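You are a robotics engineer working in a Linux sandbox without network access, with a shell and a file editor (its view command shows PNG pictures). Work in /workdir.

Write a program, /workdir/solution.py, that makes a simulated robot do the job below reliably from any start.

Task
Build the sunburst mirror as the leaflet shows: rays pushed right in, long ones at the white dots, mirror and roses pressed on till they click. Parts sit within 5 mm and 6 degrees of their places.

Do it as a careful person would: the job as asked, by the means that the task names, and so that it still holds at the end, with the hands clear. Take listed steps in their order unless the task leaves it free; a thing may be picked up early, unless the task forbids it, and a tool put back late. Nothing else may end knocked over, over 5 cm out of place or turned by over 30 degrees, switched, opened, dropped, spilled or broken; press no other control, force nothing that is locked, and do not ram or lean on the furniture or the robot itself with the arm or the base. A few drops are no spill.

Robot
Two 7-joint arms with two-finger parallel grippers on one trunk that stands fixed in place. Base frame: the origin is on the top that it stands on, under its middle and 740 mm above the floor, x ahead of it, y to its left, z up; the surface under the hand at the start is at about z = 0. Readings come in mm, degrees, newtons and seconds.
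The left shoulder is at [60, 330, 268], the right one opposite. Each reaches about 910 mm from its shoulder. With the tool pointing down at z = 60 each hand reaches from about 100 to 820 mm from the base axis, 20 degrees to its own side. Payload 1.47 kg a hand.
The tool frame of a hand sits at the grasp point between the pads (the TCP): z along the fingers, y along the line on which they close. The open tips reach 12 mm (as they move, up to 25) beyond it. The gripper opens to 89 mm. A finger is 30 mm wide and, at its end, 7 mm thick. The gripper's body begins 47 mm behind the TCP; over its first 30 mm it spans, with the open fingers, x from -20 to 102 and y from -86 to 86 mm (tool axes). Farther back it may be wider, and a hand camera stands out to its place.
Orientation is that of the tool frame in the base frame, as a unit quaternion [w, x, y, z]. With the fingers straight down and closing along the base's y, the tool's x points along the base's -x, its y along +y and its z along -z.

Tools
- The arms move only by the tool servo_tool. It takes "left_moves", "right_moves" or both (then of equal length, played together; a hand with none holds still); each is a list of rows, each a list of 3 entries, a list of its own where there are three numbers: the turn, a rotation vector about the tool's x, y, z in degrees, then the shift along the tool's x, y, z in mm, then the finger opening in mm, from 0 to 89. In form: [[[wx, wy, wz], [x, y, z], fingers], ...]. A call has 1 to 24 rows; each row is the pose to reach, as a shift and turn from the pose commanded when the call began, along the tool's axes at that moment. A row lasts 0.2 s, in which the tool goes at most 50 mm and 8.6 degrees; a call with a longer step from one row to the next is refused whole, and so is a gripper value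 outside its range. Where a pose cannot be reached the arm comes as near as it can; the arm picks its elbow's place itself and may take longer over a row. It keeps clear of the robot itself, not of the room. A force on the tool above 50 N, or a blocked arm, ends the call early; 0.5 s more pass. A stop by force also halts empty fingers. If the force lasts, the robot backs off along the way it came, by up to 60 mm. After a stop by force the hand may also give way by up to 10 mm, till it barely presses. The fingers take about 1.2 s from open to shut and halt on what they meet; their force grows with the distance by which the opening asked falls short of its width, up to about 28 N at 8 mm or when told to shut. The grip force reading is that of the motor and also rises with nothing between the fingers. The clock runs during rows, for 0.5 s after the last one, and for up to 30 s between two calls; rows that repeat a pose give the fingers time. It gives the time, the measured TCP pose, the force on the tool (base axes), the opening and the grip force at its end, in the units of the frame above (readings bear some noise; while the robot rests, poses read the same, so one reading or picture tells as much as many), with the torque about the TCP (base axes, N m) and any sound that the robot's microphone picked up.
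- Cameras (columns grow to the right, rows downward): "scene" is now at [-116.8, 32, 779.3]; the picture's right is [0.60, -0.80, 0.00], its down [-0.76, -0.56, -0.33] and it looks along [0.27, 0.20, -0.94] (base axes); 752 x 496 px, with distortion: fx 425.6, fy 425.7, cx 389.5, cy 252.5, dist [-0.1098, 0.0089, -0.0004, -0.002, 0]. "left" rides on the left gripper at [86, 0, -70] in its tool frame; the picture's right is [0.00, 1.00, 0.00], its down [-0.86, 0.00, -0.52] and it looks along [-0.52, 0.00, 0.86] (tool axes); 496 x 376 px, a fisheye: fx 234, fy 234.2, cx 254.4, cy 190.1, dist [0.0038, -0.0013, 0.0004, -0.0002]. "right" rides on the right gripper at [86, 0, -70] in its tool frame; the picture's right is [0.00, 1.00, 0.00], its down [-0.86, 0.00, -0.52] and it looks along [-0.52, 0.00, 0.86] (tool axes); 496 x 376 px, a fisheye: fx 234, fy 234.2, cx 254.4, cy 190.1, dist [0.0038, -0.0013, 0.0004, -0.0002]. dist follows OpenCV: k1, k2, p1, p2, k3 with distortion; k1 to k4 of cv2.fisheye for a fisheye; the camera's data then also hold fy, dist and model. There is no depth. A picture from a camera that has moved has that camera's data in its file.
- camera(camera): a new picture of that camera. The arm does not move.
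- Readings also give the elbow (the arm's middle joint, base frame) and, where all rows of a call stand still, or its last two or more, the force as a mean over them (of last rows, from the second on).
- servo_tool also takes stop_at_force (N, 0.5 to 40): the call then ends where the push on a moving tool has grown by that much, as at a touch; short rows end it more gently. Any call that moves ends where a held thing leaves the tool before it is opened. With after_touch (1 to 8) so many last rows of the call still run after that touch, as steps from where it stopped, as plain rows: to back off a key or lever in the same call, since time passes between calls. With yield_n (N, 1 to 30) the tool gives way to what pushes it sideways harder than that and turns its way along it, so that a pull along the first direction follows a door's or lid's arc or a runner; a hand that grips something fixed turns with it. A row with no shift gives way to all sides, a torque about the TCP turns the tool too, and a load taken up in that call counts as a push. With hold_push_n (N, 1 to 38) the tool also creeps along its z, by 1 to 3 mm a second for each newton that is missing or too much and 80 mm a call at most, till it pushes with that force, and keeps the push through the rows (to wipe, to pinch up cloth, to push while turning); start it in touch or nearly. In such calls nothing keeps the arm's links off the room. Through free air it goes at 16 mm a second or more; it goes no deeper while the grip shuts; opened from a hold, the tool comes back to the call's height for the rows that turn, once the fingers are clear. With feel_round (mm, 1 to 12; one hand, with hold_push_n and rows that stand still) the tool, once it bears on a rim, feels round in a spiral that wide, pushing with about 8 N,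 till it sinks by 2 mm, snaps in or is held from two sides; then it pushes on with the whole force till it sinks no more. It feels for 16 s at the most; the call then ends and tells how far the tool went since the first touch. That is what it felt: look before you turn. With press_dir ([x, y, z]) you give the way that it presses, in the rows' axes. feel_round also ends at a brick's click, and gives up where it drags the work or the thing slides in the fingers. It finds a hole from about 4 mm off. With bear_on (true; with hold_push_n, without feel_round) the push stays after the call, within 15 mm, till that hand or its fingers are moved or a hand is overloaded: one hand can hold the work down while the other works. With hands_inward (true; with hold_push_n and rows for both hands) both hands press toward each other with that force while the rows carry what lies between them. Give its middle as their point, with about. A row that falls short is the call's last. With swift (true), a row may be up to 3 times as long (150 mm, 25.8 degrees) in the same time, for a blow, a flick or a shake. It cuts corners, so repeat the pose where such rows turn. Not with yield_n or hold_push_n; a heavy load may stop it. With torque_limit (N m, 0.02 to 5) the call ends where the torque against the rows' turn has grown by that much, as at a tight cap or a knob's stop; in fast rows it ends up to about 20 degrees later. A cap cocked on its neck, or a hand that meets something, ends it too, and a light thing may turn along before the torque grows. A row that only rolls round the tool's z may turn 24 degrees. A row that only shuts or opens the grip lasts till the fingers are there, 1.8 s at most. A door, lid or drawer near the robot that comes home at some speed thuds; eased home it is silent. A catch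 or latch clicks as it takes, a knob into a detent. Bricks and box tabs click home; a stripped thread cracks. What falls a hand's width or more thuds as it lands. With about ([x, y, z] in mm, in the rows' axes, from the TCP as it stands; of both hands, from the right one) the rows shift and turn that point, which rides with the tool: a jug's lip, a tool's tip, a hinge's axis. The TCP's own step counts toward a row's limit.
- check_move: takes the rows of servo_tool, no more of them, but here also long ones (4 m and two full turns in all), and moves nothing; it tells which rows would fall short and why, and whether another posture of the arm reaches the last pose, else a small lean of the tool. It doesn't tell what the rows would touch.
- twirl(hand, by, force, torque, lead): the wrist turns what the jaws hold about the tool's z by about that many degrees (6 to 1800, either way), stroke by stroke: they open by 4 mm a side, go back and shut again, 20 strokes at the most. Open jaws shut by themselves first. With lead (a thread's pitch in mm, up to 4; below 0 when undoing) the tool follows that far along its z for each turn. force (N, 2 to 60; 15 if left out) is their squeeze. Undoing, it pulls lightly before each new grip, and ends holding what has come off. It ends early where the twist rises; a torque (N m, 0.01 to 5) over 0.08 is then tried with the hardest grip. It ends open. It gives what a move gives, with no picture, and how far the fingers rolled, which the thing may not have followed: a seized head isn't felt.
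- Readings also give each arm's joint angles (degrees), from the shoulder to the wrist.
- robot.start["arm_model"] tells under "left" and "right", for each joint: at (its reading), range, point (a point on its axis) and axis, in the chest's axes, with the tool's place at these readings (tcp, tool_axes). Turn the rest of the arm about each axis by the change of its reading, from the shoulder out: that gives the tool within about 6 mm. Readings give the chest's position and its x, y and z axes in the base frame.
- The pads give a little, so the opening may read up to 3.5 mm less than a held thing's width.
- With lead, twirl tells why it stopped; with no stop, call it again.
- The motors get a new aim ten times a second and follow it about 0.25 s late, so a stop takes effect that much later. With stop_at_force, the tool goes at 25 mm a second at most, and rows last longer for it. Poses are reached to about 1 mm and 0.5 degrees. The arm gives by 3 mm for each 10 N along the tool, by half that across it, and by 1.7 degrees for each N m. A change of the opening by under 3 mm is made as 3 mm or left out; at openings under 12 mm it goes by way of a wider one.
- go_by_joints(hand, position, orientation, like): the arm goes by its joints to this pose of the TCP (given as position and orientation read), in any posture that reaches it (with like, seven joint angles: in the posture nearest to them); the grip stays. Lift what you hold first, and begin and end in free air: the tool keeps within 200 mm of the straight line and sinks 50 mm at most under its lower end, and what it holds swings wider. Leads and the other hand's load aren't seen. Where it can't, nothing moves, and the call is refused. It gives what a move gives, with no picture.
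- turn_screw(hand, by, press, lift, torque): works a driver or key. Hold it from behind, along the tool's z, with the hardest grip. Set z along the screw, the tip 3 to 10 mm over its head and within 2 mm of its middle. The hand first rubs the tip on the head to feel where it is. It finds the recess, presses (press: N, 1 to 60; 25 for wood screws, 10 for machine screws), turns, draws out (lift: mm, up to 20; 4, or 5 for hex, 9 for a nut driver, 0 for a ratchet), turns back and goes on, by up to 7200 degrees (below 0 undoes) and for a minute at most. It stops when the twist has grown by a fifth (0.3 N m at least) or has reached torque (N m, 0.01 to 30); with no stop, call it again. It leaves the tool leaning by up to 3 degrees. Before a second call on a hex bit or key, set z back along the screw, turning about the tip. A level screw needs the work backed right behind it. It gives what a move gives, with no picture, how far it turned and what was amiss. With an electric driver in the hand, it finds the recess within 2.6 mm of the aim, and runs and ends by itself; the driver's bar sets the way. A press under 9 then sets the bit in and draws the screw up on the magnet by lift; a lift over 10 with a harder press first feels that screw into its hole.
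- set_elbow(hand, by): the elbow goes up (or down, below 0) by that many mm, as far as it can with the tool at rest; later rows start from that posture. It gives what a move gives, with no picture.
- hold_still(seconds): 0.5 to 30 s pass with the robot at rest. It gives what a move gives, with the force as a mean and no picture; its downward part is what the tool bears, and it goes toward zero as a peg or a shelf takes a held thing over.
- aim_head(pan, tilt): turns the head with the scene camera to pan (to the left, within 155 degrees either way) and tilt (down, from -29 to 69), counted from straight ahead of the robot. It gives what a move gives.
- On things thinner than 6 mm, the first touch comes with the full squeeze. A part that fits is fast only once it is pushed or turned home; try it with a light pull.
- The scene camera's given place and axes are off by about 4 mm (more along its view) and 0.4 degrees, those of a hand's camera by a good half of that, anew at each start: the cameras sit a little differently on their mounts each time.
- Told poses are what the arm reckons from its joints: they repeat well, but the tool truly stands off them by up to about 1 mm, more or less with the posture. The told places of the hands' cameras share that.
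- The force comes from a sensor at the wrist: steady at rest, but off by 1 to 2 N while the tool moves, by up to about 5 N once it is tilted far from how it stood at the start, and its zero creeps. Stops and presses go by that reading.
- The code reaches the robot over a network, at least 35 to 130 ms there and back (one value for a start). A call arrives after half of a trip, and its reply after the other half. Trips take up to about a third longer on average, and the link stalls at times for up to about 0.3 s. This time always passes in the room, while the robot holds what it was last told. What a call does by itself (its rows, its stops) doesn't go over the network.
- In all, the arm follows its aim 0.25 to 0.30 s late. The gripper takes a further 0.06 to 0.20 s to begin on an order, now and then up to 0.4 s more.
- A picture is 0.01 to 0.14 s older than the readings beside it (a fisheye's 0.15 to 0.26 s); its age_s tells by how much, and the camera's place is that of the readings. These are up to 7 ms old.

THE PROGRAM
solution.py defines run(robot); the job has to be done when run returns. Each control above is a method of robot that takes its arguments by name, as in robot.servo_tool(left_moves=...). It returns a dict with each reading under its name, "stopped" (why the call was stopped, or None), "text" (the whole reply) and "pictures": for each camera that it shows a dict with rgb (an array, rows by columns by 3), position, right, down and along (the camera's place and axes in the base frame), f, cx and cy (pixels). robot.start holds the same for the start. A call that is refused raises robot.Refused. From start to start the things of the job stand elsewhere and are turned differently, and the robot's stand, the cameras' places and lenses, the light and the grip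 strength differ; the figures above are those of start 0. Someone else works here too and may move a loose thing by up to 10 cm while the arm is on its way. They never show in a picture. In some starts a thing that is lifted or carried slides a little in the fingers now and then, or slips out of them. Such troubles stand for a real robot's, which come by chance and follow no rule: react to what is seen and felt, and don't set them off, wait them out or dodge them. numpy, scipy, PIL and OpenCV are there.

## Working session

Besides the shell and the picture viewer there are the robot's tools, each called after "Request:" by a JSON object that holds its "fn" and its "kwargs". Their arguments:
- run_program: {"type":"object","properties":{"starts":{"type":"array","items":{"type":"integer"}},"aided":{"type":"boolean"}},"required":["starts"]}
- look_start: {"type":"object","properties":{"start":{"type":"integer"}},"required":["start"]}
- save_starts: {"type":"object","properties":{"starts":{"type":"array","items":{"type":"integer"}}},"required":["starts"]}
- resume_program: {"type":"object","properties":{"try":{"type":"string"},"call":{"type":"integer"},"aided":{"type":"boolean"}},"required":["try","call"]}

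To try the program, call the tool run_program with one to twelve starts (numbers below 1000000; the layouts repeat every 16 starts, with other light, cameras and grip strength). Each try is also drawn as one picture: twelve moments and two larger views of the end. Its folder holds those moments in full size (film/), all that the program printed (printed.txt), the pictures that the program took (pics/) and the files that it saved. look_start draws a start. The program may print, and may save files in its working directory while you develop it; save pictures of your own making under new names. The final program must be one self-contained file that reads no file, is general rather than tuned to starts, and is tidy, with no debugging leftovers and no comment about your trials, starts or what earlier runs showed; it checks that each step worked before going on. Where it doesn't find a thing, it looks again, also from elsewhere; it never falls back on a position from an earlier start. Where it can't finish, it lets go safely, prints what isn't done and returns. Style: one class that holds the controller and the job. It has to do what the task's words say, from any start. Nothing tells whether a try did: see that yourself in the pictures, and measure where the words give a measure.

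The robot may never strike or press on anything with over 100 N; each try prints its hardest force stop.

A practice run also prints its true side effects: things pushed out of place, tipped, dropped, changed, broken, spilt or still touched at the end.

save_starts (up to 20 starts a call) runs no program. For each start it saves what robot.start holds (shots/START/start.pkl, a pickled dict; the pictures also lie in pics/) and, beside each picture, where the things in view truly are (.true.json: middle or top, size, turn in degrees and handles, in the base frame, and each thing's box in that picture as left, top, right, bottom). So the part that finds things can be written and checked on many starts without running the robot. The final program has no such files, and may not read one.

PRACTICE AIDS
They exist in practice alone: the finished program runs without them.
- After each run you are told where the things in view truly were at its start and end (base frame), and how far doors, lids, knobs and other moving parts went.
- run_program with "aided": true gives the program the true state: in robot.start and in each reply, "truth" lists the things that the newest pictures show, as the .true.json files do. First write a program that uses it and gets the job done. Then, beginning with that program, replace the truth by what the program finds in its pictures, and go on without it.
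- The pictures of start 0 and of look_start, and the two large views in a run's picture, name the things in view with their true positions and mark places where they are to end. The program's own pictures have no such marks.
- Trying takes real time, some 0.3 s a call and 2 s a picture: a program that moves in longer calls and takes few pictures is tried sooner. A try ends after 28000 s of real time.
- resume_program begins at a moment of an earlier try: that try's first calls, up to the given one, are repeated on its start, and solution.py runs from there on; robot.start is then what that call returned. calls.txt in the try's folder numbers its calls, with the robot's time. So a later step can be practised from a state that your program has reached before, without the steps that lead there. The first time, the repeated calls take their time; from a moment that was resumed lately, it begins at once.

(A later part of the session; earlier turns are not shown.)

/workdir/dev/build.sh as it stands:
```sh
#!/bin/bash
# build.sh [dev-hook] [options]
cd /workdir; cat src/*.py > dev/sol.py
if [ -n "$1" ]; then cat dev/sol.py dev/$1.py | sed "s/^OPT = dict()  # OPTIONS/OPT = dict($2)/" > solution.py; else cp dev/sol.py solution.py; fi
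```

```bash
cd /workdir; sed -n 421,780p src/30_class.py
```

```text
    def measure(self, view, guess):
        """The exact pose of a loose part that is roughly known, or None."""
        if guess.kind in RAYS:
            return measure_ray(view, guess, self.resting_heights(guess))
        if guess.kind == "rose":
            return measure_rose(view, guess.at)
        at = measure_mirror(view, guess.at)
        return None if at is None else Record(at=at)

    def rack_offset(self, ray):
        """The level shift that would bring a ray into the nearest notches of its rack."""
        start, end, *_ = self.scene.racks[ray.kind][0]
        axes = turn(2, yaw_of(end - start) - 90)
        along, across, _ = (at_height((start + end) / 2, 0) - ray.at - RAYS[ray.kind].rails[0] * ray.axis) @ axes
        return axes @ (along, wrap(across - RACK_PITCH / 2, RACK_PITCH), 0)

    def is_racked(self, part):
        if part.kind not in self.scene.racks:
            return False
        crossings = part.at + np.multiply.outer(RAYS[part.kind].rails, part.axis)
        return all(slab_distance([rail], at) < 6 for rail, at in zip(self.scene.racks[part.kind], crossings))

    def align_rack(self, ray):
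        """Takes a rack's place from a ray that was measured in it."""
        shift = self.rack_offset(ray)[:2]
        self.scene.racks[ray.kind] = [(start - shift, end - shift, *size)
                                      for start, end, *size in self.scene.racks[ray.kind]]
        self.snap_to_racks()

    def snap_to_racks(self):
        """Takes the racked rays' places, and the room on the table, from where the racks are known to be."""
        for ray in filter(self.is_racked, self.loose):
            ray.at = at_height(ray.at + self.rack_offset(ray), RACK_Z)
        self.scene.room = self.free_room(self.fixed_slabs())

    def resting_heights(self, ray):
        """The pairs of heights at which this loose ray's tip and head may lie."""
        racked, flat = (RACK_Z, RACK_Z), (ROD_RADIUS, RAYS[ray.kind].head_radius)
        if self.is_racked(ray):
            return [racked]
        near_rack = slab_distance(sum(self.scene.racks.values(), []), part_balls(ray)).min() < 10
        return [flat, racked] if near_rack or ray.kind not in self.scene.racks else [flat]

    # ------------------------------------------------------------ choosing where to work

    def to_tall_things(self, points):
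        """The level distance from all that stands higher than a carried part."""
        posts = [*self.scene.tall, *((at, 50) for at in SHOULDER.values())]
        things = [(at[:2], at[:2], radius, 0) for at, radius in posts] + [(np.array([-75, 0]), np.array([60, 0]), 30, 0)]
        return np.min([leaflet_distance(self.scene.leaflet, points + SAFE_Z * UP), self.to_wall(points),
                       slab_distance(things, points)], 0)

    def awkwardness(self, hand, points):
        """A quick guess at the cost of working at these points with the fingers down."""
        reach = norm((points - SHOULDER[hand])[..., :2])
        return (np.interp(reach, [150, 200, 260, 620, 720, 780], [120, 25, 0, 0, 30, 200])
                + np.interp(self.to_tall_things(points), [30, 70, 140], [200, 25, 0]))

    def working_ground(self):
        """The slabs that have to be free for the work that is left."""
        seats = [self.seated(place, self.site) for place in self.places[:12]]
        ground = outline(self.site) + [slab for seat in seats for slab in lane(seat)]
        for i, step in enumerate(self.site.steps):
            if not step.place.filled and step.hub is not self.site:
                ground += outline(step.hub) + lane(self.seated(step.place, step.hub))
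                ground += [slab for past in self.site.steps[:i] for slab in outline(self.seated(past.place, step.hub))]
        return ground

    def star_room(self, at, yaw):
        """For a hub at these points and this yaw: the mm to spare round each of its rays, and round their lanes."""
        def spare(slabs):
            return np.min([self.scene.room(at + at_height(point, 0)) - radius for start, end, radius, _ in slabs
                           for point in np.linspace(start, end, int(norm(end - start) / 12) + 1)], 0)

        rays, lanes = [], []
        for place in self.places[:12]:
            seat = self.seated(place, Record(at=np.zeros(3), yaw=yaw))
            head = at + seat.at + RAYS[place.kind].head_at * seat.axis
            rays.append(np.minimum(spare(outline(seat)), table_inset(self.scene.table, head) - 4))
            lanes.append(np.minimum(spare(lane(seat)), rays[-1]))
        return np.array(rays), np.array(lanes)

    def guess_sites(self, at, yaw, least):
        """Those of these points where the star has so much room at this yaw, each with a quick guess at its cost."""
        at = at[(self.scene.room(at) > HUB_RADIUS) & (table_inset(self.scene.table, at) > 150)]
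        rays, lanes = self.star_room(at, yaw)
        guess = 400 * np.exp(-rays.min(0) / 8) + np.interp(lanes, [-25, 4, 12, 30], [130, 60, 15, 0]).sum(0)
        for place in self.places[:12]:
            grip = at + (HOLE_BOTTOM + RAYS[place.kind].grip_at + LANE / 2) * heading(yaw + place.angle)
            guess += np.min([self.awkwardness(hand, grip) + self.relay_cost(hand, place.kind) for hand in HANDS], 0)
        return [Record(kind="hub", at=at[i], yaw=yaw, spare=rays[:, i].min(), guess=guess[i])
                for i in np.flatnonzero(rays.min(0) > least)]

    def choose_site(self):
        """The place and turn for the hub, with the steps in which the rays go in there."""
        grid = self.scene.table.grid[::2, ::2]
        rough = [site for yaw in range(0, 60, 4) for site in self.guess_sites(grid, yaw, -4)]
        tried = []
        for guess in sorted(rough, key=lambda site: site.guess):
            if any(hub_shift(guess, other) < 20 + 4 * len(tried) for other in tried):
                continue
            fine = [site for yaw in guess.yaw + np.arange(-2, 2.1, 1.0)
                    for site in self.guess_sites(level_grid(guess.at, 6, 2.0), yaw, 3)]
            tried.append(min(fine, key=lambda site: site.guess, default=guess))
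            tried[-1].cost = self.plan_steps(tried[-1]) if fine else np.inf
            if sum(site.cost < np.inf for site in tried) == 6 or len(tried) == 40:
                break
        pegs = [Record(kind="mirror", angle=0)] + [Record(kind="rose", angle=angle) for angle in range(0, 360, 60)]
        for site in sorted(tried, key=lambda site: site.cost):
            if site.cost < np.inf and all(self.plan_grasps(self.seated(peg, site), [], hub=site) for peg in pegs):
                return site
        raise RuntimeError("there is no room to build")

    def plan_steps(self, site):
        """Gives a site the order of its rays, and for each the hub's pose that opens its lane. Returns the cost."""
        rays, lanes = (room[:, 0] for room in self.star_room(site.at[None], site.yaw))
        order = sorted(range(12), key=lambda i: (i >= 6, min(lanes[i], ROOMY)))
        site.steps, cost = [], 400 * np.exp(-site.spare / 8)
        for count, i in enumerate(order):
            hub, spare = site, min([lanes[i], *rays[order[:count]]])
            if lanes[i] < min(ROOMY, site.spare):
                hub, spare = self.open_lane(site, i, order[:count])
                cost += DETOUR + hub_shift(hub, site)
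            plans = self.plan_grasps(self.seated(self.places[i], hub), self.fixed_slabs(), hub=hub).values()
            if spare < 2.5 or not plans:
                return np.inf
            cost += min(plan.cost + 2 * abs(plan.style.pitch) + self.relay_cost(plan.hand, self.places[i].kind)
                        for plan in plans)
            cost += 70 * np.exp(-max(lanes[i], spare) / 8)
            site.steps.append(Record(place=self.places[i], hub=hub, spare=spare))
        return cost

    def open_lane(self, site, index, present):
        """The pose to which the hub is best slid, with those rays in it, to open a lane; and the room it has there."""
        grid, turns = level_grid(site.at, 42, 3.0), np.arange(-14, 14.1, 2.0)
        rays, lanes = np.stack([self.star_room(grid, site.yaw + turned) for turned in turns], 2)
        star = rays[present].min(0, initial=99)
        cells, middle = np.indices(star.shape), np.reshape(star.shape, (3, 1, 1, 1)) // 2
        for share in (0.75, 0.5, 0.25):
            star = np.minimum(star, ndimage.map_coordinates(star, middle + share * (cells - middle), order=1) + 2)
        spare = np.minimum(star, lanes[index])
        cost = 200 * np.exp(-spare / 6) + norm(grid - site.at) + 2.5 * np.abs(turns)[:, None, None]
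        best = np.unravel_index(cost.argmin(), cost.shape)
        return Record(kind="hub", at=grid[best[1:]], yaw=site.yaw + turns[best[0]]), spare[best]

    def needed_shift(self, place):
        """Where the hub has to be brought before this place is filled; None if it stands well as it is."""
        step = next((step for step in self.site.steps if step.place is place), None)
        hub, spare = (step.hub, step.spare) if step else (self.site, self.site.spare)
        rays, lanes = self.star_room(self.hub.at[None], self.hub.yaw)
        room = min(lanes[i] if other is place else rays[i] if other.filled else np.inf
                   for i, other in enumerate(self.places[:12]))
        allowed = self.slack if room > min(0.6 * spare, ROOMY) else 3
        return hub if hub_shift(self.hub, hub) > allowed else None

    def relay_cost(self, hand, kind):
        """What it adds that the other hand has to pass this one the parts of a kind."""
        far = [norm((middle_of(part) - SHOULDER[hand])[:2]) > 690 for part in self.loose if part.kind == kind]
        return 14 * np.mean(far) if far else 0

    # ------------------------------------------------------------ taking and putting down

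    def reach_down(self, hand, position, axes):
        """Lowers the open fingers to a grasp, feeling for anything in their way."""
        self.move(hand, position + 12 * UP - 20 * axes[:, 2], axes=axes, pace=15)
        if self.move(hand, position + 12 * UP, position + 2 * UP, pace=5, stop_at_force=6):
            raise RuntimeError("the fingers met something on their way down")
        self.move(hand, position, axes=axes)

    def grasp(self, part, plan):
        """Looks at a loose part from just above and grips it. Gives False if the plan has gone stale."""
        hand, shape = plan.hand, KIT[part.kind]
        self.set_fingers(hand, max(shape.opening, 44))
        self.travel(hand, plan.joints)
        if self.see_part(self.look(hand), part) > 9 or not grasp_pose(part, plan.style):
            return False
        position, axes = grasp_pose(part, plan.style)
        self.opening[hand] = shape.opening
        self.reach_down(hand, position, axes)
        self.set_fingers(hand, shape.closing)
        if not self.grips(hand) or abs(self.width(hand) - shape.width) > 2.5 + 0.06 * shape.width:
            raise RuntimeError(f"the fingers missed a part ({part.kind})")
        position, axes = self.position(hand), self.axes(hand)
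        balls = part_balls(part)
        balls[:, :3] = (balls[:, :3] - position) @ axes
        self.held = Record(hand=hand, part=part, style=plan.style, balls=balls, axes=axes,
                           at=(part.at - position) @ axes * (1, 0, 1))
        self.loose = [other for other in self.loose if other is not part]
        return True

    def take(self, part, plan):
        """Grips a loose part and lifts it. Gives False if the plan has gone stale."""
        if self.grasp(part, plan):
            lifted = self.position(plan.hand) + 12 * UP
            self.move(plan.hand, lifted, lifted - 62 * self.held.axes[:, 2], pace=16)
            if has_fallen(part):
                righted = self.held.axes @ turn(1, plan.style.righting)
                self.held.at += ROUND["rose"].waist * (self.held.axes[2] - righted[2])
                self.held.axes, part.axis = righted, UP
        return bool(self.held)

    def let_go(self, hand):
        """Opens the fingers just clear of what they hold and lifts them away."""
        self.held = None
        self.set_fingers(hand, min(max(self.width(hand), 8) + 10, 89))
        self.rise(hand)

    def rise(self, hand):
        position = self.position(hand) - 12 * self.axes(hand)[:, 2]
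        self.move(hand, position, at_height(position, max(position[2], SAFE_Z + 50)), pace=18)

    def plan_laying(self, laid, turned):
        """A plan to lay the held part down like this, turned so far about the vertical since it was taken."""
        held = self.held
        axes = turn(2, turned) @ held.axes
        if laid.kind in RAYS:
            axes = grasp_pose(laid, Record(spin=held.style.spin, pitch=0, roll=0, slide=0))[1]
            axes = axes @ turn(0, held.style.roll) @ turn(1, held.style.pitch)
        position, opening = laid.at - axes @ held.at, KIT[laid.kind].width + 10
        fingers = finger_balls(opening - 10)
        position = position + max(0.5, 1.5 - (position[2] + fingers[:, :3] @ axes[2] - fingers[:, 3]).min()) * UP
        return self.plan_reach(held.hand, [position, position + 76 * UP], axes, arm_balls(held.hand, opening, held.balls),
                               wrist_side(self.joints(held.hand)))

    def lay(self, laid, plan):
        part = self.held.part
        self.travel(plan.hand, plan.joints)
        self.move(plan.hand, plan.path[0] + 30 * UP, axes=plan.axes)
        if not self.move(plan.hand, plan.path[0] + 2 * UP, pace=5, stop_at_force=5):
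            self.move(plan.hand, plan.path[0], axes=plan.axes)
        vars(part).update(vars(laid))
        if part is not self.hub:
            self.loose.append(part)
        self.let_go(plan.hand)

    def laying_poses(self, part, slabs, cost_at):
        """Poses for a part on free spots off the star's ground, each with its turn and cost, the cheapest first."""
        room = self.free_room(slabs + ([] if part is self.hub else self.working_ground()))
        spots = self.scene.table.grid[::4, ::4].reshape(-1, 3)
        spots = spots[(room(spots) > 28) & (table_inset(self.scene.table, spots) > 50)]
        turns = self.random.uniform(-180, 180, len(spots))
        balls = part_balls(part)
        points = spots[:, None] + (balls[:, :3] - middle_of(part)) @ turn(2, turns).transpose(0, 2, 1)
        spare = (np.minimum(room(points), table_inset(self.scene.table, points) - 10) - balls[:, 3]).min(1)
        cost = 60 * np.exp(-spare / 15) + cost_at(spots)
        for i in [i for i in np.argsort(cost) if spare[i] > 12][:80]:
            if part.kind in RAYS:
                ray = RAYS[part.kind]
                axis = heading(yaw_of(part.axis) + turns[i]) + (ray.head_radius - ROD_RADIUS) / ray.head_at * UP
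                tip = at_height(spots[i] - axis * ray.length / 2, ROD_RADIUS)
                yield Record(kind=part.kind, at=tip, axis=axis / norm(axis)), turns[i], cost[i]
            else:
                yield Record(kind=part.kind, at=spots[i], yaw=part.yaw + turns[i], axis=UP), turns[i], cost[i]

    def lay_aside(self, goals=None):
        """Lays the held part where it can be taken to suit one of the goals, or else anywhere close by."""
        part, giver = self.held.part, self.held.hand
        taker = cheapest(goals).hand if goals else min(HANDS, key=lambda hand: self.awkwardness(hand, self.site.at))
        slabs = self.slabs(without=part)
        for hand, aims, per_mm in ((taker, goals, 0.01), (giver, None, 0.2)):
            def cost_at(spots):
                return (self.awkwardness(giver, spots) + self.awkwardness(hand, spots)
                        + 0.01 * norm(spots - self.site.at) + per_mm * norm(spots - self.position(giver)))

            options = []
            for laid, turned, cost in self.laying_poses(part, slabs, cost_at):
                plan = self.plan_laying(laid, turned)
                retake = plan and cheapest(self.plan_grasps(laid, slabs, [hand]), aims)
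                if retake and not wrist_side(retake.joints):
                    options.append((cost + plan.cost + retake.cost, laid, plan))
                if len(options) == 6:
                    break
            if options:
                return self.lay(*min(options, key=lambda option: option[0])[1:])
        raise RuntimeError(f"there is no spot to lay a part ({part.kind}) down")

    def pass_on(self, part, goals=None):
        """Takes a part in whatever way it can be had and lays it where it can be taken well."""
        for _ in range(4):
            plan = cheapest(self.plan_grasps(part, self.slabs(without=part), plain=False))
            if not plan:
                break
            if self.take(part, plan):
                return self.lay_aside(goals)
        raise RuntimeError(f"a part ({part.kind}) is out of reach")

    def fetch(self, parts, goals):
        """Gets one of these parts into a hand in a way that suits one of the goal plans, which it returns."""
        def direct(part):
            return cheapest(self.plan_grasps(part, self.slabs(without=part), {hand for hand, _ in goals}), goals)

        def indirect_cost(part):
            plan = cheapest(self.plan_grasps(part, self.slabs(without=part), plain=False))
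            return plan.cost + DETOUR + cheapest(goals).cost if plan else np.inf

        part = min(parts, key=lambda part: getattr(direct(part), "cost", None) or indirect_cost(part))
        passed = False
        for _ in range(6):
            plan = direct(part)
            if not plan or not passed and plan.cost > indirect_cost(part):
                self.pass_on(part, goals)
                passed = True
            elif self.take(part, plan):
                goal = plan.goal
                reach = self.plan_reach(goal.hand, goal.path, goal.axes, goal.balls, wrist_side(self.joints(goal.hand)))
                if reach:
                    return Record(**vars(reach), style=goal.style)
                self.lay_aside(goals)
        raise RuntimeError(f"a part ({part.kind}) could not be taken")

    def carry_hub(self, goal):
        """Carries the bare hub to a pose. Any of its dots may come to point along that pose's yaw."""
        self.fetch([self.hub], self.plan_grasps(goal, self.fixed_slabs()))
        poses = [Record(kind="hub", at=goal.at, yaw=yaw) for yaw in goal.yaw + np.arange(0, 360, 60)]
        plans = [self.plan_laying(laid, laid.yaw - self.hub.yaw) for laid in poses]
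        if not any(plans):
            raise RuntimeError("the hub's site is out of reach")
        self.lay(poses[0], min(filter(None, plans), key=lambda plan: plan.cost))

    def slide_hub(self, goal):
        """Lifts the hub by its peg till its rays hang free, and shifts it so slowly that they stay in."""
        plan = cheapest(self.plan_grasps(self.hub, self.fixed_slabs()))
        if not plan:
            raise RuntimeError("the hub is out of reach")
        if not self.grasp(self.hub, plan):
            return
        hand, turned = plan.hand, turn(2, wrap(goal.yaw - self.hub.yaw, 60))
        lifted = self.aim[hand] + DROOP * UP
        self.move(hand, lifted, pace=2)
        track = np.linspace(lifted, lifted + goal.at - self.hub.at, 21)[1:]
        self.move(hand, *track, axes=turned @ self.axes(hand))
        self.move(hand, self.aim[hand] - DROOP * UP, pace=2)
        self.hub.at, self.hub.yaw = goal.at, self.hub.yaw + yaw_of(turned[:, 0])
        self.let_go(hand)

    def set_hub(self, goal):
        if self.fitted() or hub_shift(self.hub, goal) < 30:
            self.slide_hub(goal)
        else:
            self.carry_hub(goal)
        self.check([place for place in self.places if place.filled or place.kind == "mirror"])

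    # ------------------------------------------------------------ fitting

    def held_point(self):
        """Where the readings put the tip of the held ray, or the foot of another held part."""
        return self.position(self.held.hand) + self.axes(self.held.hand) @ self.held.at

    def touch_down(self, expected, free):
        """Lowers the held ray till its tip touches, and tells how far above the expected point that is."""
        hand = self.held.hand
        aim = self.aim[hand] + expected - self.held_point()
        for height in np.arange(2.5, -5, -0.9):
            push = (self.feel(hand, aim + height * UP) - free)[2]
            if push > 0.6:
                return (self.held_point() - expected)[2] + GRIP_GIVE * push
        return -np.inf

    def line_up(self, mouth, seat, free):
        """Brings the held ray's tip exactly to this point, with its head off the table."""
```

```bash
cd /workdir; sed -n 781,1090p src/30_class.py; cat dev/hook.py; cat dev/mockall.sh
```

```text
        hand = self.held.hand
        for _ in range(4):
            miss, axes = mouth - self.held_point(), self.axes(hand)
            if (self.force(hand) - free)[2] > 1:
                raised = Rotation.from_rotvec(1.5 * np.cross(seat.axis, UP), degrees=True).as_matrix() @ axes
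                self.move(hand, self.aim[hand] + (axes - raised) @ self.held.at, axes=raised, rest=3)
            elif norm(np.cross(miss, seat.axis)) > 0.8:
                self.feel(hand, self.aim[hand] + 0.8 * miss)
            else:
                break

    def insert_ray(self, place, hand, axes):
        """Feels for the hub's top with the held ray's tip, which gives the hole's height, and pushes the ray in."""
        seat, tip = self.seated(place), axes @ self.held.at
        on_top = at_height(seat.at + (HOLE_DEPTH - 7) * seat.axis, HUB_TOP + ROD_RADIUS)
        self.move(hand, on_top - tip + 55 * UP, on_top - tip + 10 * UP, axes=axes, pace=16, rest=4)
        free = self.force(hand)
        error = self.touch_down(on_top, free)
        if abs(error) > 3.5:
            return False
        mouth, raised = seat.at + LANE * seat.axis + error * UP, self.aim[hand] + 5 * UP
        over_mouth = at_height(mouth - tip, raised[2])
        self.move(hand, raised, raised, over_mouth, over_mouth, over_mouth, mouth - tip, pace=6, rest=3)
        self.line_up(mouth, seat, free)
        place.filled, place.gap, self.held = True, LANE, None
        if self.width(hand) > FLATS:
            self.advance(place, hand, HOLE_DEPTH - FUNNEL_DEPTH / 2)
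            self.square_up(hand, seat)
        self.slide_in(place, hand, free)
        return True

    def advance(self, place, hand, gap):
        """Slides the gripped ray along its hole till it stands out by this much."""
        self.move(hand, self.aim[hand] + (gap - place.gap) * self.seated(place).axis, pace=1.5, rest=3)
        place.gap = gap

    def square_up(self, hand, seat):
        """Rolls a gripped ray that has its tip in the hub, a little at a time, till its flats face the fingers."""
        position, axes = self.aim[hand], self.axes(hand)
        for _ in range(3):
            if self.width(hand) < FLATS:
                break
            for opening, roll in ((18, -8), (0, 8), (18, 0)):
                rolled = Rotation.from_rotvec(roll * seat.axis, degrees=True).as_matrix()
                self.set_fingers(hand, opening)
                self.move(hand, seat.at + rolled @ (position - seat.at), axes=rolled @ axes)
            self.set_fingers(hand, 0)

    def slide_in(self, place, hand, free):
        """Slides a gripped ray to the bottom of its hole. It bears down a little, or the hub would slide along."""
        depth = HOLE_DEPTH - place.gap
        if depth < FUNNEL_DEPTH:
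            if depth > 0:
                self.feel(hand, self.aim[hand] + FUNNEL_SLOPE * (FUNNEL_DEPTH - depth) * UP)
            self.advance(place, hand, HOLE_DEPTH - FUNNEL_DEPTH)
        for _ in range(5):
            load = (self.force(hand) - free)[2]
            if 0.4 < load < 2.8:
                break
            self.feel(hand, self.aim[hand] + np.clip(0.45 * (load - 1.4), -1, 1) * UP)
        self.advance(place, hand, -OVERSHOOT)
        self.let_go(hand)
        self.check([place])

    def push_in(self, place):
        """Grips a ray that sits askew or not right in and slides it home; one that is barely in is drawn out."""
        self.check([place])
        if place.home:
            return
        ray = self.seated(place)
        slabs = [slab for slab in self.slabs(without=self.hub) if slab_distance(outline(ray), slab[1]) > 0]
        plan = cheapest(self.plan_grasps(ray, slabs, hub=self.hub))
        if not plan:
            raise self.out_of_reach(place)
        self.set_fingers(plan.hand, RAYS[place.kind].opening)
        self.travel(plan.hand, plan.joints)
        if self.see_hub(self.look(plan.hand)) > 12:
            raise RuntimeError("the hub has moved")
        ray = self.seated(place)
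        position, axes = grasp_pose(ray, plan.style)
        self.reach_down(plan.hand, position + place.gap * ray.axis, axes)
        free = self.feel(plan.hand, self.aim[plan.hand])
        self.set_fingers(plan.hand, 0)
        if place.gap < HOLE_DEPTH - 5:
            self.square_up(plan.hand, ray)
            self.slide_in(place, plan.hand, free)
        else:
            self.advance(place, plan.hand, LANE + 2)
            self.let_go(plan.hand)
            place.filled, ray.at = False, ray.at + place.gap * ray.axis
            self.loose.append(ray)

    def out_of_reach(self, place):
        """The trouble to raise when a place can't be reached. From then on the hub is kept closer to its site."""
        self.slack = 4.0
        return RuntimeError(f"the place for a part ({place.kind}) is out of reach")

    def press(self, hand, home, hardest):
        """Presses down till a click, and eases off. Tells how far above the height home the tool came to rest.

        Only the last few mm take the hardest force. The tool gives way sideways, so that the hub stays put.
        """
        free, lag = self.force(hand), self.aim[hand] - self.position(hand)
        force, self.clicked = np.zeros(3), False
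        for _ in range(45):
            short = self.position(hand)[2] - home
            if self.clicked or short < -5 or force[2] > (hardest if short < 5 else 6):
                break
            force = self.feel(hand, self.aim[hand] + at_height(ARM_GIVE * force * (force[2] > 1.5), -2.0)) - free
        self.feel(hand, self.position(hand) + lag)
        return short

    def press_on(self, place, hand, axes):
        """Sets the held mirror or rose on its peg and presses it down."""
        home = self.seated(place).at - axes @ self.held.at
        self.move(hand, home + 55 * UP, home + 15 * UP, axes=axes, pace=14)
        self.feel(hand, self.aim[hand] + self.seated(place).at + 12 * UP - self.held_point())
        short = self.press(hand, home[2], 30)
        place.home, place.filled = self.clicked, self.clicked or short < 5
        if place.filled:
            self.let_go(hand)
            self.check([place])
        return place.filled

    def fit(self, place):
        """Fetches a part for this place of the hub and fits it, or lays it down if it sits badly in the fingers."""
        parts = [part for part in self.loose if part.kind == place.kind]
        if not parts:
            raise RuntimeError(f"a part ({place.kind}) was not found")
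        goals = self.plan_grasps(self.seated(place), self.slabs(without=self.hub), hub=self.hub)
        if not goals:
            raise self.out_of_reach(place)
        goal = self.fetch(parts, goals)
        self.travel(goal.hand, goal.joints)
        view = self.look(goal.hand)
        if self.see_hub(view) > 12:
            raise RuntimeError("the hub has moved")
        axes = grasp_pose(self.seated(place), goal.style)[1]
        if not (self.sits_well(view) and (self.insert_ray if place.kind in RAYS else self.press_on)(place, goal.hand, axes)):
            self.rise(goal.hand)
            self.lay_aside(goals)

    def sits_well(self, view):
        """Notes how far the held part has slid in the fingers, and tells whether it can be fitted so."""
        held, axes = self.held, self.axes(self.held.hand)
        if held.part.kind in ROUND:
            seen = (measure_socket if held.part.kind == "rose" else measure_mirror)(view, self.held_point())
            slid = 0 if seen is None else (seen - self.held_point()) @ axes[:, 0]
            held.at[0] += 0.7 * slid
            return abs(slid) < 5
        along = held.part.axis @ held.axes * (1, 0, 1)
        ray = Record(kind=held.part.kind, at=self.position(held.hand) + axes @ held.at, axis=axes @ along)
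        slid = head_shift(view, ray) if held.style.spin else tip_shift(view, ray)
        if slid is not None:
            held.at += slid * along
        return slid is not None and abs(slid) < 12

    def press_home(self, place):
        """Presses from above on a mirror or rose that sits on its peg but hasn't clicked."""
        part, shape = self.seated(place), ROUND[place.kind]
        plan = cheapest(self.plan_grasps(part, []))
        if not plan:
            raise self.out_of_reach(place)
        hand, top = plan.hand, part.at + (shape.height + FINGER_TIP) * UP
        self.set_fingers(hand, shape.pressing)
        self.travel(hand, plan.joints)
        self.move(hand, top + 12 * UP, axes=plan.axes, pace=14, rest=4)
        place.home = self.press(hand, top[2], shape.hardest) < 1 or self.clicked
        self.rise(hand)
        self.check([place])

    def check(self, places):
        """Inspects these places, and makes sure that no part has left the hub."""
        count = len(self.fitted())
        self.inspect(places)
        if len(self.fitted()) != count:
            raise RuntimeError("the hub doesn't hold what it should")

    def inspect(self, places):
        """Looks from above at these places of the hub, and at all filled ones if it has moved: what sits there, and how?"""
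        seen = []
        while places:
            first = places[0]
            yaw, out = self.hub.yaw + first.angle, {"long": 70, "short": 50}.get(first.kind, 0)
            view = self.view_from_above(self.hub.at + out * heading(yaw), 300, tuple(self.mounts) or HANDS, yaw, (-0.2, 0, 0.98))
            if not view:
                raise RuntimeError("the hub can't be looked at")
            if self.see_hub(view) > 4:
                places = places + [place for place in self.places if place.filled]
            roses = [place for place in self.places if place.kind == "rose"]
            if not any(place.filled for place in roses):
                for place, angle in zip(roses, peg_angles(view, self.hub)):
                    place.angle = angle
            for place in self.places:
                seat = self.seated(place)
                far_end = seat.at + RAYS[place.kind].length * seat.axis if place.kind in RAYS else seat.at
                if place is first or place not in seen and in_clear_view(view, far_end):
                    self.judge(place, measure_fit(view, seat) if place.kind in self.stages_begun else None)
                    seen.append(place)
            places = [place for place in places if place not in seen]

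    def judge(self, place, fit):
        """Notes whether a place is filled and its part home. A mirror or rose is home once it has clicked."""
        place.filled, place.gap = bool(fit), fit[0] if fit else 0.0
        most = WORST_FIT if place.home else GOOD_FIT
        place.home = place.filled and (np.hypot(max(fit[0], 0), fit[1]) < most if place.kind in RAYS else place.home)

    # ------------------------------------------------------------ the job

    def free_hands(self):
        """Brings both hands up, with whatever they hold laid down."""
        for hand in HANDS:
            if self.held and self.held.hand == hand:
                self.rise(hand)
                try:
                    self.lay_aside()
                except RuntimeError:
                    if self.held:
                        self.move(hand, at_height(self.position(hand), FINGER_TIP), pace=5, stop_at_force=5)
                    self.let_go(hand)
            elif self.position(hand)[2] < SAFE_Z + 25:
                self.let_go(hand)

    def strays(self):
        """The loose parts that lie in the way of the work."""
        ground = self.working_ground()
        return [part for part, balls in zip(self.loose, map(part_balls, self.loose))
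                if (slab_distance(ground, balls[:, :3]) - balls[:, 3]).min() < 5]

    def work(self):
        """Does the next step of the job. Gives False when none is left."""
        stage = self.stage()
        near = [hand for hand in self.uncalibrated if norm((self.hub.at - SHOULDER[hand])[:2]) < 620]
        begun = [place for place in self.places if place.kind == stage and place.filled and not place.home]
        if near:
            self.calibrate(near[0])
        elif not self.site:
            self.measure_racks()
            self.site = self.choose_site()
        elif begun:
            (self.push_in if stage in RAYS else self.press_home)(max(begun, key=lambda place: place.gap))
        elif stage not in self.stages_begun:
            self.check([place for place in self.places if place.filled])
            self.stages_begun.append(self.stage())
        elif stage in STAGES:
            order = [step.place for step in self.site.steps] + self.places
            self.work_toward(next(place for place in order if place.kind == stage and not place.filled))
        else:
            return False
        return True

    def work_toward(self, place):
        """Clears the ground, sets the hub or fills the place, whichever is due. The mirror covers the hub's handle."""
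        if not self.fitted():
            self.hub.yaw = self.site.yaw + wrap(self.hub.yaw - self.site.yaw, 60)
        if any(part.kind in ROUND for part in self.fitted()):
            self.fit(place)
        elif self.strays():
            self.pass_on(self.strays()[0])
        elif self.needed_shift(place):
            self.set_hub(self.needed_shift(place))
        else:
            self.fit(place)

    def stage(self):
        return next((place.kind for place in self.places if not place.home), "done")

    def build(self):
        """Works till the job is done or stops getting on; after any trouble the table is surveyed anew."""
        troubled, troubles, most_home, patience = True, 0, 0, PATIENCE
        for _ in range(MOST_STEPS):
            try:
                if troubled:
                    self.free_hands()
                    self.explore()
                    troubled = False
                if not self.work():
                    break
            except (RuntimeError, self.robot.Refused) as trouble:
                print(f"Looking again: {trouble}.")
                self.shunned += [self.last_goal] if self.last_goal else []
                troubled, troubles = True, troubles + 1
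            home = sum(place.home for place in self.places)
            most_home, patience = max(home, most_home), PATIENCE if home > most_home else patience - 1
            if not patience or troubles > MOST_TROUBLES:
                break
        self.finish()

    def finish(self):
        """Lets go, takes the hands away and says what is left undone."""
        try:
            self.free_hands()
            for hand in sorted(HANDS, key=lambda hand: self.position(hand)[2]):
                self.travel(hand, PARKED)
        except (RuntimeError, self.robot.Refused) as trouble:
            print(f"The arms are not parked: {trouble}.")
        undone = [f"{place.kind} at {place.angle} degrees" for place in self.places if not place.home]
        print(f"Not fitted: {', '.join(undone)}." if undone else "The sunburst mirror is built.")


def run(robot):
    SunburstBuilder(robot).build()


# ======== dev hook
import pickle, traceback, time, os, sys
np.set_printoptions(precision=1, suppress=True, linewidth=220)
KN = {'hub': 'hub', 'long': 'long rosebud', 'short': 'short pearl', 'mirror': 'mirror', 'rose': 'paper rose'}
OPT = dict()  # OPTIONS
T0 = time.time()
class Proxy:
    def __init__(s, r): s.r = r; s.start = r.start; s.Refused = r.Refused; s.n = OPT.get('call', 0); s.truth = r.start.get('truth'); s.f = open('log.txt', 'w'); s.b = None; s.last = None; s.all = []
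    def log(s, *a): print(f"{s.n:4d} {s.b.state['t']:6.1f}", *a, file=s.f, flush=True)
    def near(s, kind, at):
        c = [t for t in s.truth or [] if KN[kind] in t['name'] and 'rack' not in t['name']]
        t = min(c, key=lambda t: norm(np.array(t['centre']) - at), default=None)
        return t if t and norm((np.array(t['centre']) - at)[:2]) < 30 else None
    def __getattr__(s, name):
        def f(**k):
            s.n += 1; b = s.b
            if time.time() - T0 > OPT.get('cap', 2100): raise TimeoutError('cap')
            try: o = getattr(s.r, name)(**k)
            except s.Refused as e: s.log('REFUSED', name, e, k.get('like'), b.joints(k.get('hand', 'left'))); raise
            if o.get('truth'): s.truth = o['truth']
            s.all.append((s.n, name, {a: v for a, v in o.items() if a not in ('pictures', 'text')}))
            ex = [l for l in o['text'].splitlines() if l.startswith('heard') or 'reach' in l or 'would' in l]
            if o['stopped'] or ex: s.log('!!', name, str(o['stopped'])[:110], [l[:200] for l in ex])
            if name == 'go_by_joints' and np.abs(np.array(o[k['hand'] + '_joint angles']) - k['like']).max() > 10: s.log('!! posture', np.array(k['like']), o[k['hand'] + '_joint angles'])
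            if b.held and name != 'camera' and s.truth:
                h = b.held; p = np.array(o[h.hand + '_position']); R = Rotation.from_quat(np.roll(o[h.hand + '_orientation'], -1)).as_matrix()
                m = h.at + (middle_of(h.part) - h.part.at + UP * {'hub': 16.5, 'mirror': 5.5, 'rose': 14.7}.get(h.part.kind, 0)) @ h.axes
                t = s.near(h.part.kind, p + R @ m)
                if t:
                    d = (t['centre'] - p) @ R - m
                    if s.last is None or s.last[0] is not h or norm(d - s.last[1]) > 1.8: s.last = (h, d); s.log('   inhand', h.part.kind, d, 'tilt', t['tilt'], 'w', o[h.hand + '_grip_width'], o[h.hand + '_grip_force'])
            return o
        return f
class Dev(SunburstBuilder):
    def log(b, *a): b.robot.log(*a)
    def err(b, part):
        t = b.robot.near(part.kind, middle_of(part))
        return '' if not t else f"err {(middle_of(part) - t['centre'])[:2]} {wrap((yaw_of(part.axis) if part.kind in RAYS else part.yaw) - t['yaw'], 120):.1f} z{t['centre'][2]} tilt{t['tilt']}"
    def see_hub(b, v):
        m = super().see_hub(v); h = measure_hub(v, b.scene, b.hub)
        b.log('  hub', b.hub.at[:2], round(b.hub.yaw, 2), f'moved {m:.1f} n{len(h.angles)} mf{h.misfit:.2f}', b.err(b.hub)); return m
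    def see_part(b, v, p):
        m = super().see_part(v, p)
        if p.kind != 'hub': b.log('  part', p.kind, middle_of(p), f"moved {m:.1f} mf{getattr(p, 'misfit', 0):.1f}", b.err(p))
        return m
    def calibrate(b, h): super().calibrate(h); b.log('calib', h, h in b.mounts and np.round(b.mounts[h], 2).tolist())
    def explore(b):
        b.log('explore'); super().explore(); s = b.scene
        b.log('scene', s.table.centre, s.table.half, s.leaflet.foot, round(s.leaflet.yaw), s.tall, list(s.racks), ''.join(p.kind[0] for p in b.loose))
        pickle.dump((s.table, s.leaflet, s.tall, [b.hub] + b.loose), open(f'world{b.robot.n}.pkl', 'wb')); b.world = b.robot.n
    def set_hub(b, g): b.log('SETHUB', g.at[:2], g.yaw); super().set_hub(g)
    def grasp(b, p, plan): b.log(' take', p.kind, plan.hand, middle_of(p), [getattr(plan.style, a) for a in ('spin', 'pitch', 'roll', 'slide')], round(plan.cost)); return super().grasp(p, plan)
    def lay(b, l, plan): b.log(' lay', l.kind, plan.hand, middle_of(l), round(plan.cost)); return super().lay(l, plan)
    def feel(b, h, s):
        f = super().feel(h, s); b.log('      feel', b.position(h), b.position(h) - s, np.round(f @ b.axes(h), 2).tolist()); return f
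    def set_fingers(b, h, g):
        super().set_fingers(h, g)
        if 0 < g < 11 or g == 28: b.log('      grip', round(g, 2), b.width(h), b.state[h + '_grip_force'])
    def touch_down(b, *a): r = super().touch_down(*a); b.log('  touch', round(r, 2)); return r
    def sits_well(b, v): a = b.held.at.copy(); r = super().sits_well(v); b.log('  sits', b.held.part.kind, b.held.style.spin, r, a, b.held.at - a); return r
    def judge(b, p, f): super().judge(p, f); p.aside = f[1] if f else 0
    def square_up(b, h, s): w = b.width(h); super().square_up(h, s); w > FLATS and b.log('  SQUARE', w, b.width(h))
    def let_go(b, h): b.log('      feel-end', np.round(b.force(h) @ b.axes(h), 2).tolist()); super().let_go(h)
    def fit(b, p): b.log('FIT', p.kind, p.angle); return super().fit(p)
    def push_in(b, p): b.log('PUSH', p.kind, p.angle, round(p.gap, 1)); return super().push_in(p)
    def press_home(b, p): b.log('PRESS', p.kind, p.angle); return super().press_home(p)
    def choose_site(b): s = super().choose_site(); b.log('site', s.at, s.yaw, round(s.cost), round(s.spare), [(x.place.angle, x.hub.at[:2] - s.at[:2], x.hub.yaw - s.yaw, round(x.spare)) for x in s.steps if x.hub is not s]); return s
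    def inspect(b, places):
        super().inspect(places); o = []; H = b.robot.near('hub', b.hub.at)
        for p in b.places:
            t = b.robot.near(p.kind, middle_of(b.seated(p)))
            if p.filled or any(p is q for q in places): o.append(f"{p.kind[0]}{p.angle}:{f'{p.gap:.1f}' + (f'/{p.aside:.0f}' if abs(p.aside) > 1.5 else '') if p.filled else 'EMPTY'}" + (f"({norm((np.array(t['centre']) - H['centre'])[:2]) - norm((middle_of(b.seated(p)) - b.hub.at)[:2]):.1f},{t['centre'][2]:.0f})" if t and H else ''))
        b.log('  inspect', *o)
    def work(b):
        pickle.dump({k: v for k, v in vars(b).items() if k not in ('robot', 'state', 'scene')} | dict(racks=b.scene.racks), open(f'state{b.robot.n}.pkl', 'wb'))
        if sum(p.home for p in b.places) >= OPT.get('upto', 99): return False
        try: return super().work()
        except (RuntimeError, b.robot.Refused) as e:
            b.log('TROUBLE', e); OPT['troubles'] = OPT.get('troubles', 99) - 1
            if OPT['troubles'] < 0: return False
            raise
def run(robot):
    p = Proxy(robot); b = p.b = Dev(p); t = time.time()
    if 'call' in OPT:
        d = pickle.load(open(f"/workdir/runs/{OPT['run']}/state{OPT['call']}.pkl", 'rb')); w = pickle.load(open(f"/workdir/runs/{OPT['run']}/world{d['world']}.pkl", 'rb'))
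        b.scene = Record(table=w[0], leaflet=w[1], tall=w[2], racks=d.pop('racks')); vars(b).update(d); b.snap_to_racks(); pickle.dump(w, open(f'world{b.world}.pkl', 'wb'))
        b.explore = lambda: vars(b).pop('explore')
    try: b.build()
    except Exception: traceback.print_exc(limit=-3, file=sys.stdout)
    pickle.dump(p.all, open('replies.pkl', 'wb'))
    print('calls', p.n, 'real', round(time.time() - t), 'cpu', round(time.process_time()))
#!/bin/bash
cd /workdir; export OMP_NUM_THREADS=1 OPENBLAS_NUM_THREADS=1
L=${@:-$(seq 0 15)}
echo $L | tr ' ' '\n' | xargs -P2 -I{} sh -c 'python3 dev/mock.py {} > /tmp/mock{}.txt 2>&1'
for i in $L; do uniq /tmp/mock$i.txt | tail -n 4 | sed "s/  */ /g; s/\. / /g; s/\.\]/]/g; s/\[ /[/g; s/array//; s/'//g; s/aside_//g; s/ at \([0-9]*\) degrees/\1/g" | cut -c1-260; done
```

```bash
cd /workdir; dev/build.sh; time dev/mockall.sh
```

```text
The sunburst mirror is built.
0 (([344., 680]), np.float64(1.0), 84, 48) {hub: 1, long: 1} l7 l95 l18 l8 l38 l13 l14 l7 l6 l6 l11 l9 l8 l3 l4 l34 l37 calls 375 worst [2 -0 29 4 50 3] top 137 t 9 30
The sunburst mirror is built.
1 (([-68., -792]), np.float64(3.0), 93, 32) {hub: 1, short: 1, rose: 2} r37 r8 r10 r10 r10 r14 r10 r5 r7 r8 r10 r9 r7 r37 r36 r9 r6 calls 399 worst [12 1 2 30 24 10] top 196 t 9 39
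The sunburst mirror is built.
2 (([346., 322]), np.float64(14.0), 404, 35) {long: 1, hub: 1, short: 4, mirror: 1} l15 l21 l9 l23 l58 r7 r8 l8 l15 l28 r16 r9 l13 l17 l9 l22 l16 calls 462 worst [4 10 32 14 50 -33] top 150 t 12 50
The sunburst mirror is built.
3 (([368., -558]), np.float64(32.0), 215, 30) {hub: 1} r7 r13 r12 r33 r9 r15 r14 r28 r33 r49 r7 r50 r55 r32 r5 r8 r9 calls 358 worst [25 10 5 6 52 -4] top 141 t 11 28
The sunburst mirror is built.
4 (([-68., 704]), np.float64(32.0), 646, 16) {short: 1, rose: 1, hub: 4} l9 l10 l28 l28 l23 l51 l16 l6 l29 l7 l20 l23 l18 l37 l4 l36 l12 calls 413 worst [2 8 3 50 52 8] top 156 t 14 35
The sunburst mirror is built.
5 (([214., -676]), np.float64(13.0), 168, 27) {short: 3, hub: 1} r7 r6 r17 r15 r8 r8 r14 r8 r34 r35 r33 r7 r10 r10 r5 r9 r7 calls 393 worst [12 11 39 152 49 3] top 141 t 10 33
The sunburst mirror is built.
6 (([-94., 698]), np.float64(22.0), 668, 14) {short: 1, hub: 4, mirror: 1} l37 l25 l10 l21 l40 l26 l19 l7 l33 l6 l17 l11 l21 l5 l9 l37 l49 calls 420 worst [9 1 19 14 52 4] top 288 t 14 34
The sunburst mirror is built.
7 (([-22., -740]), np.float64(1.0), 138, 31) {rose: 2, hub: 1} r35 r8 r18 r11 r13 r12 r7 r7 r16 r7 r9 r11 r4 r34 r2 r6 r8 calls 378 worst [11 22 32 20 24 11] top 204 t 9 28
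Looking again: there is no room to build.
nosite
The sunburst mirror is built.
9 (([270., -686]), np.float64(16.0), 218, 19) {short: 3, rose: 1, hub: 1} r9 r11 r8 r19 r7 r7 r22 r5 r15 r8 r7 r8 r31 r9 r6 r6 r5 calls 388 worst [8 4 33 97 52 1] top 148 t 11 38
The sunburst mirror is built.
10 (([390., -528]), np.float64(43.0), 284, 28) {short: 1, mirror: 1, hub: 1, long: 1} r37 r13 r22 r27 r9 r23 r23 r13 r16 r10 r5 r9 r13 r4 r4 r9 r34 calls 371 worst [13 10 20 16 50 3] top 141 t 10 29
The sunburst mirror is built.
11 (([-64., -794]), np.float64(0.0), 87, 35) {rose: 2, hub: 1} r36 r6 r10 r11 r10 r14 r6 r6 r9 r10 r11 r15 r12 r34 r4 r39 r3 calls 373 worst [2 14 30 30 67 2] top 334 t 8 30
The sunburst mirror is built.
12 (([406., 300]), np.float64(9.0), 470, 18) {long: 2, rose: 1, hub: 2, short: 5, mirror: 1} l8 l18 l6 l14 l20 r6 r20 r7 l9 l6 l26 l6 l21 l11 l8 l7 r7 calls 519 worst [18 25 3 17 52 9] top 141 t 16 57
Looking again: the place for a part (long) is out of reach.
The sunburst mirror is built.
13 (([24., 720]), np.float64(-2.0), 786, 7) {short: 3, rose: 1, hub: 5, trouble: 1} l5 l28 l7 l5 l45 l27 l20 l24 l5 l5 l14 l9 l20 l70 l4 l41 l59 calls 441 worst [11 0 35 85 50 7] top 141 t 15 42
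The sunburst mirror is built.
14 (([126., 734]), np.float64(18.0), 155, 24) {short: 2, rose: 1, hub: 1, mirror: 1} l38 l3 l10 l9 l8 l24 l8 l9 l8 l6 l11 l14 l34 l9 l3 l35 l34 calls 395 worst [13 17 11 40 -13 5] top 345 t 9 30
The sunburst mirror is built.
15 (([300., -778]), np.float64(49.0), 347, 15) {short: 2, hub: 1, long: 1} r35 r11 r7 r5 r8 r12 r34 r4 r7 r5 r7 r22 r7 r9 r4 r6 r49 calls 407 worst [9 2 27 136 49 17] top 164 t 11 34
real	4m41.512s
user	8m39.303s
sys	0m25.897s
```

```bash
cd /workdir; ls runs | tail -14; cat dev/lg.sh; dev/lg.sh 022_start16 380 560 'feel|grip|inhand' | cut -c1-220 | head -60
```

```text
021_start7
021_start9
022_start16
022_start18
022_start19
022_start20
022_start21
022_start22
022_start25
022_start26
022_start28
022_start29
022_start30
022_start31
#!/bin/bash
# lg.sh run from to [grep -v pattern]
awk -v a=$2 -v b=$3 '$1>=a && $1<=b' /workdir/runs/$1/log.txt | grep -av -E "${4:-ZZZ}" | cut -c1-4,12-230 | sed 's/feel \[[^]]*\]/feel/; s/  */ /g; s/\[ /[/g; s/ \]/]/g; s/ z16.0 tilt0//'
 380 hub [341.2 673.4] 1.05 moved 3.6 n6 sc1.000 mf0.38 err [-0.8 0.4] -60.0
 380 inspect l0:-0.3(0.5,11) l60:2.0(2.6,11) l120:0.6(1.0,11) l180:0.1(0.5,11) l240:2.1(1.3,11) l300:1.0(0.2,11) s30:0.7(-0.1,11) s90:0.4(0.0,10) s150:2.3(1.5,11)
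 380 FIT short 210
 380 take short left [13.9 -137.2 18.] [180, 0, 0, 0] 49
 385 part short [12.4 -138.9 18.] moved 2.6 mf-1.6 err [-1.6 -1.9] -0.2 z18.0 tilt0
 396 hub [340.4 674.] 0.87 moved 1.2 n6 sc0.994 mf0.38 err [-1.6 1.] 59.9
 396 sits short 180 True [-53.8 -0. 17.2] [-3. 0. 0.]
 401 touch 0.97
 412 hub [342. 675.] 0.2 moved 2.6 n6 sc1.001 mf0.25 err [-1. 0.] -59.8
 412 inspect l0:-0.3(-0.5,11) l60:2.0(0.0,11) l120:0.6(0.2,11) l180:0.1(1.5,11) l240:2.1(3.5,11) l300:1.0(1.4,11) s30:0.7(0.2,11) s90:0.4(0.0,10) s150:2.7(1.1,11) s210:3.3(3.8,10)
 412 PUSH short 210 3.3
 414 hub [342.5 675.4] 0.1 moved 0.7 n6 sc1.002 mf0.33 err [-0.5 0.4] -59.9
 414 inspect l0:-0.3(-0.5,11) l60:2.0(0.0,11) l120:0.6(0.2,11) l180:0.1(1.5,11) l240:2.1(3.5,11) l300:1.0(1.4,11) s30:0.7(0.2,11) s90:0.4(0.0,10) s150:2.9(1.1,11) s210:3.6(3.8,10)
 417 hub [341.7 674.8] 0.29 moved 1.2 n6 sc1.000 mf0.26 err [-1.3 -0.2] -59.7
 430 hub [343.2 675.9] 0.11 moved 2.0 n6 sc1.000 mf0.31 err [-0.8 0.9] -59.9
 430 inspect l0:-0.3(-0.5,11) l60:2.0(0.4,11) l120:0.6(0.2,11) l180:0.1(2.5,11) l240:2.1(4.0,11) l300:1.0(0.5,11) s30:0.7(0.2,11) s90:0.4(0.0,10) s150:2.6(1.1,11) s210:1.8(1.1,10)
 430 FIT short 270
 430 take short left [51.7 -141.7 18.] [0, 0, 0, 0] 52
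 434 part short [51.9 -140.3 18.] moved 1.7 mf-1.9 err [-0.1 -1.3] -0.5 z18.0 tilt0
 445 hub [343.1 675.1] 0.19 moved 0.9 n6 sc0.996 mf0.49 err [-0.9 0.1] -59.8
 445 sits short 0 True [54.7 0. 16.5] [0.4 0. -0.]
 450 touch 1.17
 460 hub [342.5 675.8] -0.0 moved 1.2 n6 sc0.999 mf0.48 err [-0.5 0.8] 60.0
 460 inspect l0:-0.3(0.5,11) l60:2.0(0.9,11) l120:0.6(-0.3,11) l180:0.1(1.5,11) l240:2.1(3.5,11) l300:1.0(1.0,11) s30:0.7(1.1,11) s90:0.4(1.0,10) s150:2.6(0.8,11) s210:1.4(0.2,10) s270:0.5(0.0,10)
 460 FIT short 330
 460 TROUBLE a part (short) is out of reach
 460 explore
 487 hub [343.1 675.4] -0.05 moved 1.8 n6 sc0.999 mf0.21 err [0.1 0.4] 59.9
 489 hub [342.9 675.5] -0.2 moved 0.3 n5 sc0.999 mf0.13 err [-0.1 0.5] 59.8
 491 hub [343.1 675.8] -0.24 moved 0.4 n5 sc1.002 mf0.13 err [0.1 0.8] 59.8
 491 inspect l0:-0.1(0.5,11) l60:0.2(0.9,11) l120:-0.4/2(-0.3,11) l180:2.4/3(1.5,11) l240:3.9/2(3.5,11) l300:2.4(1.0,11) s30:0.3(1.1,11) s90:0.4(1.0,10) s150:1.9(0.8,11) s210:0.9(0.2,10) s270:0.1(-0.0,10) s330:EMPTY
 491 scene [272. 196. 0.] [360. 704.] [396. 206. 0.] 0 [(array([478. , -379.2, 0.]), 37.0)] ['long', 'short'] smrrr
 491 PUSH long 240 3.9
 493 hub [342.7 676.2] -0.04 moved 0.8 n5 sc1.002 mf0.05 err [-0.3 1.2] 60.0
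 493 inspect l0:-0.1(0.5,11) l60:0.2(0.9,11) l120:-0.4/2(-0.3,11) l180:1.9/3(1.5,11) l240:3.8/2(3.5,11) l300:2.0(1.0,11) s30:0.3(1.1,11) s90:0.4(1.0,10) s150:3.1(0.8,11) s210:1.6(0.2,10) s270:0.5(0.0,10)
 497 hub [342.5 675.6] 0.02 moved 0.7 n6 sc1.001 mf0.11 err [-0.5 0.6] -60.0
 516 SQUARE 8.4 8.1
 524 hub [341.9 675.4] -0.35 moved 1.1 n5 sc1.000 mf0.14 err [-1.1 0.4] 59.6
 524 inspect l0:-0.1(0.5,11) l60:0.2(0.9,11) l120:-0.4/2(1.0,11) l180:2.6/2(2.5,11) l240:-0.0(1.0,11) l300:1.5/2(1.4,11) s30:0.3(-0.3,11) s90:0.4(1.0,10) s150:2.7(1.6,11) s210:1.0(1.1,10) s270:0.8(1.0,10)
 524 PUSH long 180 2.6
 526 hub [342.3 674.8] -0.37 moved 0.8 n6 sc1.000 mf0.48 err [-0.7 -0.2] 59.6
 526 inspect l0:-0.1(0.5,11) l60:0.2(0.9,11) l120:1.0/2(1.0,11) l180:0.7/2(2.5,11) l240:0.2(1.0,11) l300:1.5/2(1.4,11) s30:0.3(-0.3,11) s90:1.1(1.0,10) s150:2.3(1.6,11) s210:0.8(1.1,10) s270:0.8(1.0,10)
 526 FIT short 330
 526 take short left [-27.6 -134.7 18.] [180, 0, 0, 0] 55
 532 part short [-31.4 -134.1 18.] moved 3.8 mf-0.8 err [-3.4 -0.1] -0.8 z18.0 tilt0
 542 hub [342.2 673.7] -0.58 moved 1.4 n6 sc1.002 mf0.10 err [-0.8 -1.3] 59.4
 542 sits short 180 True [-53.5 -0. 17.4] [-2.8 0. 0.]
 548 touch 0.4
 559 hub [339. 675.8] -0.91 moved 4.2 n6 sc0.999 mf0.25 err [-1. -0.2] -59.9
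 560 !! posture [-21.2 0.8 -25.7 115.7 0.4 63.5 -48.] [-41.6, 0.6, -5.2, 115.9, 0.1, 63.3, -47.8]
```

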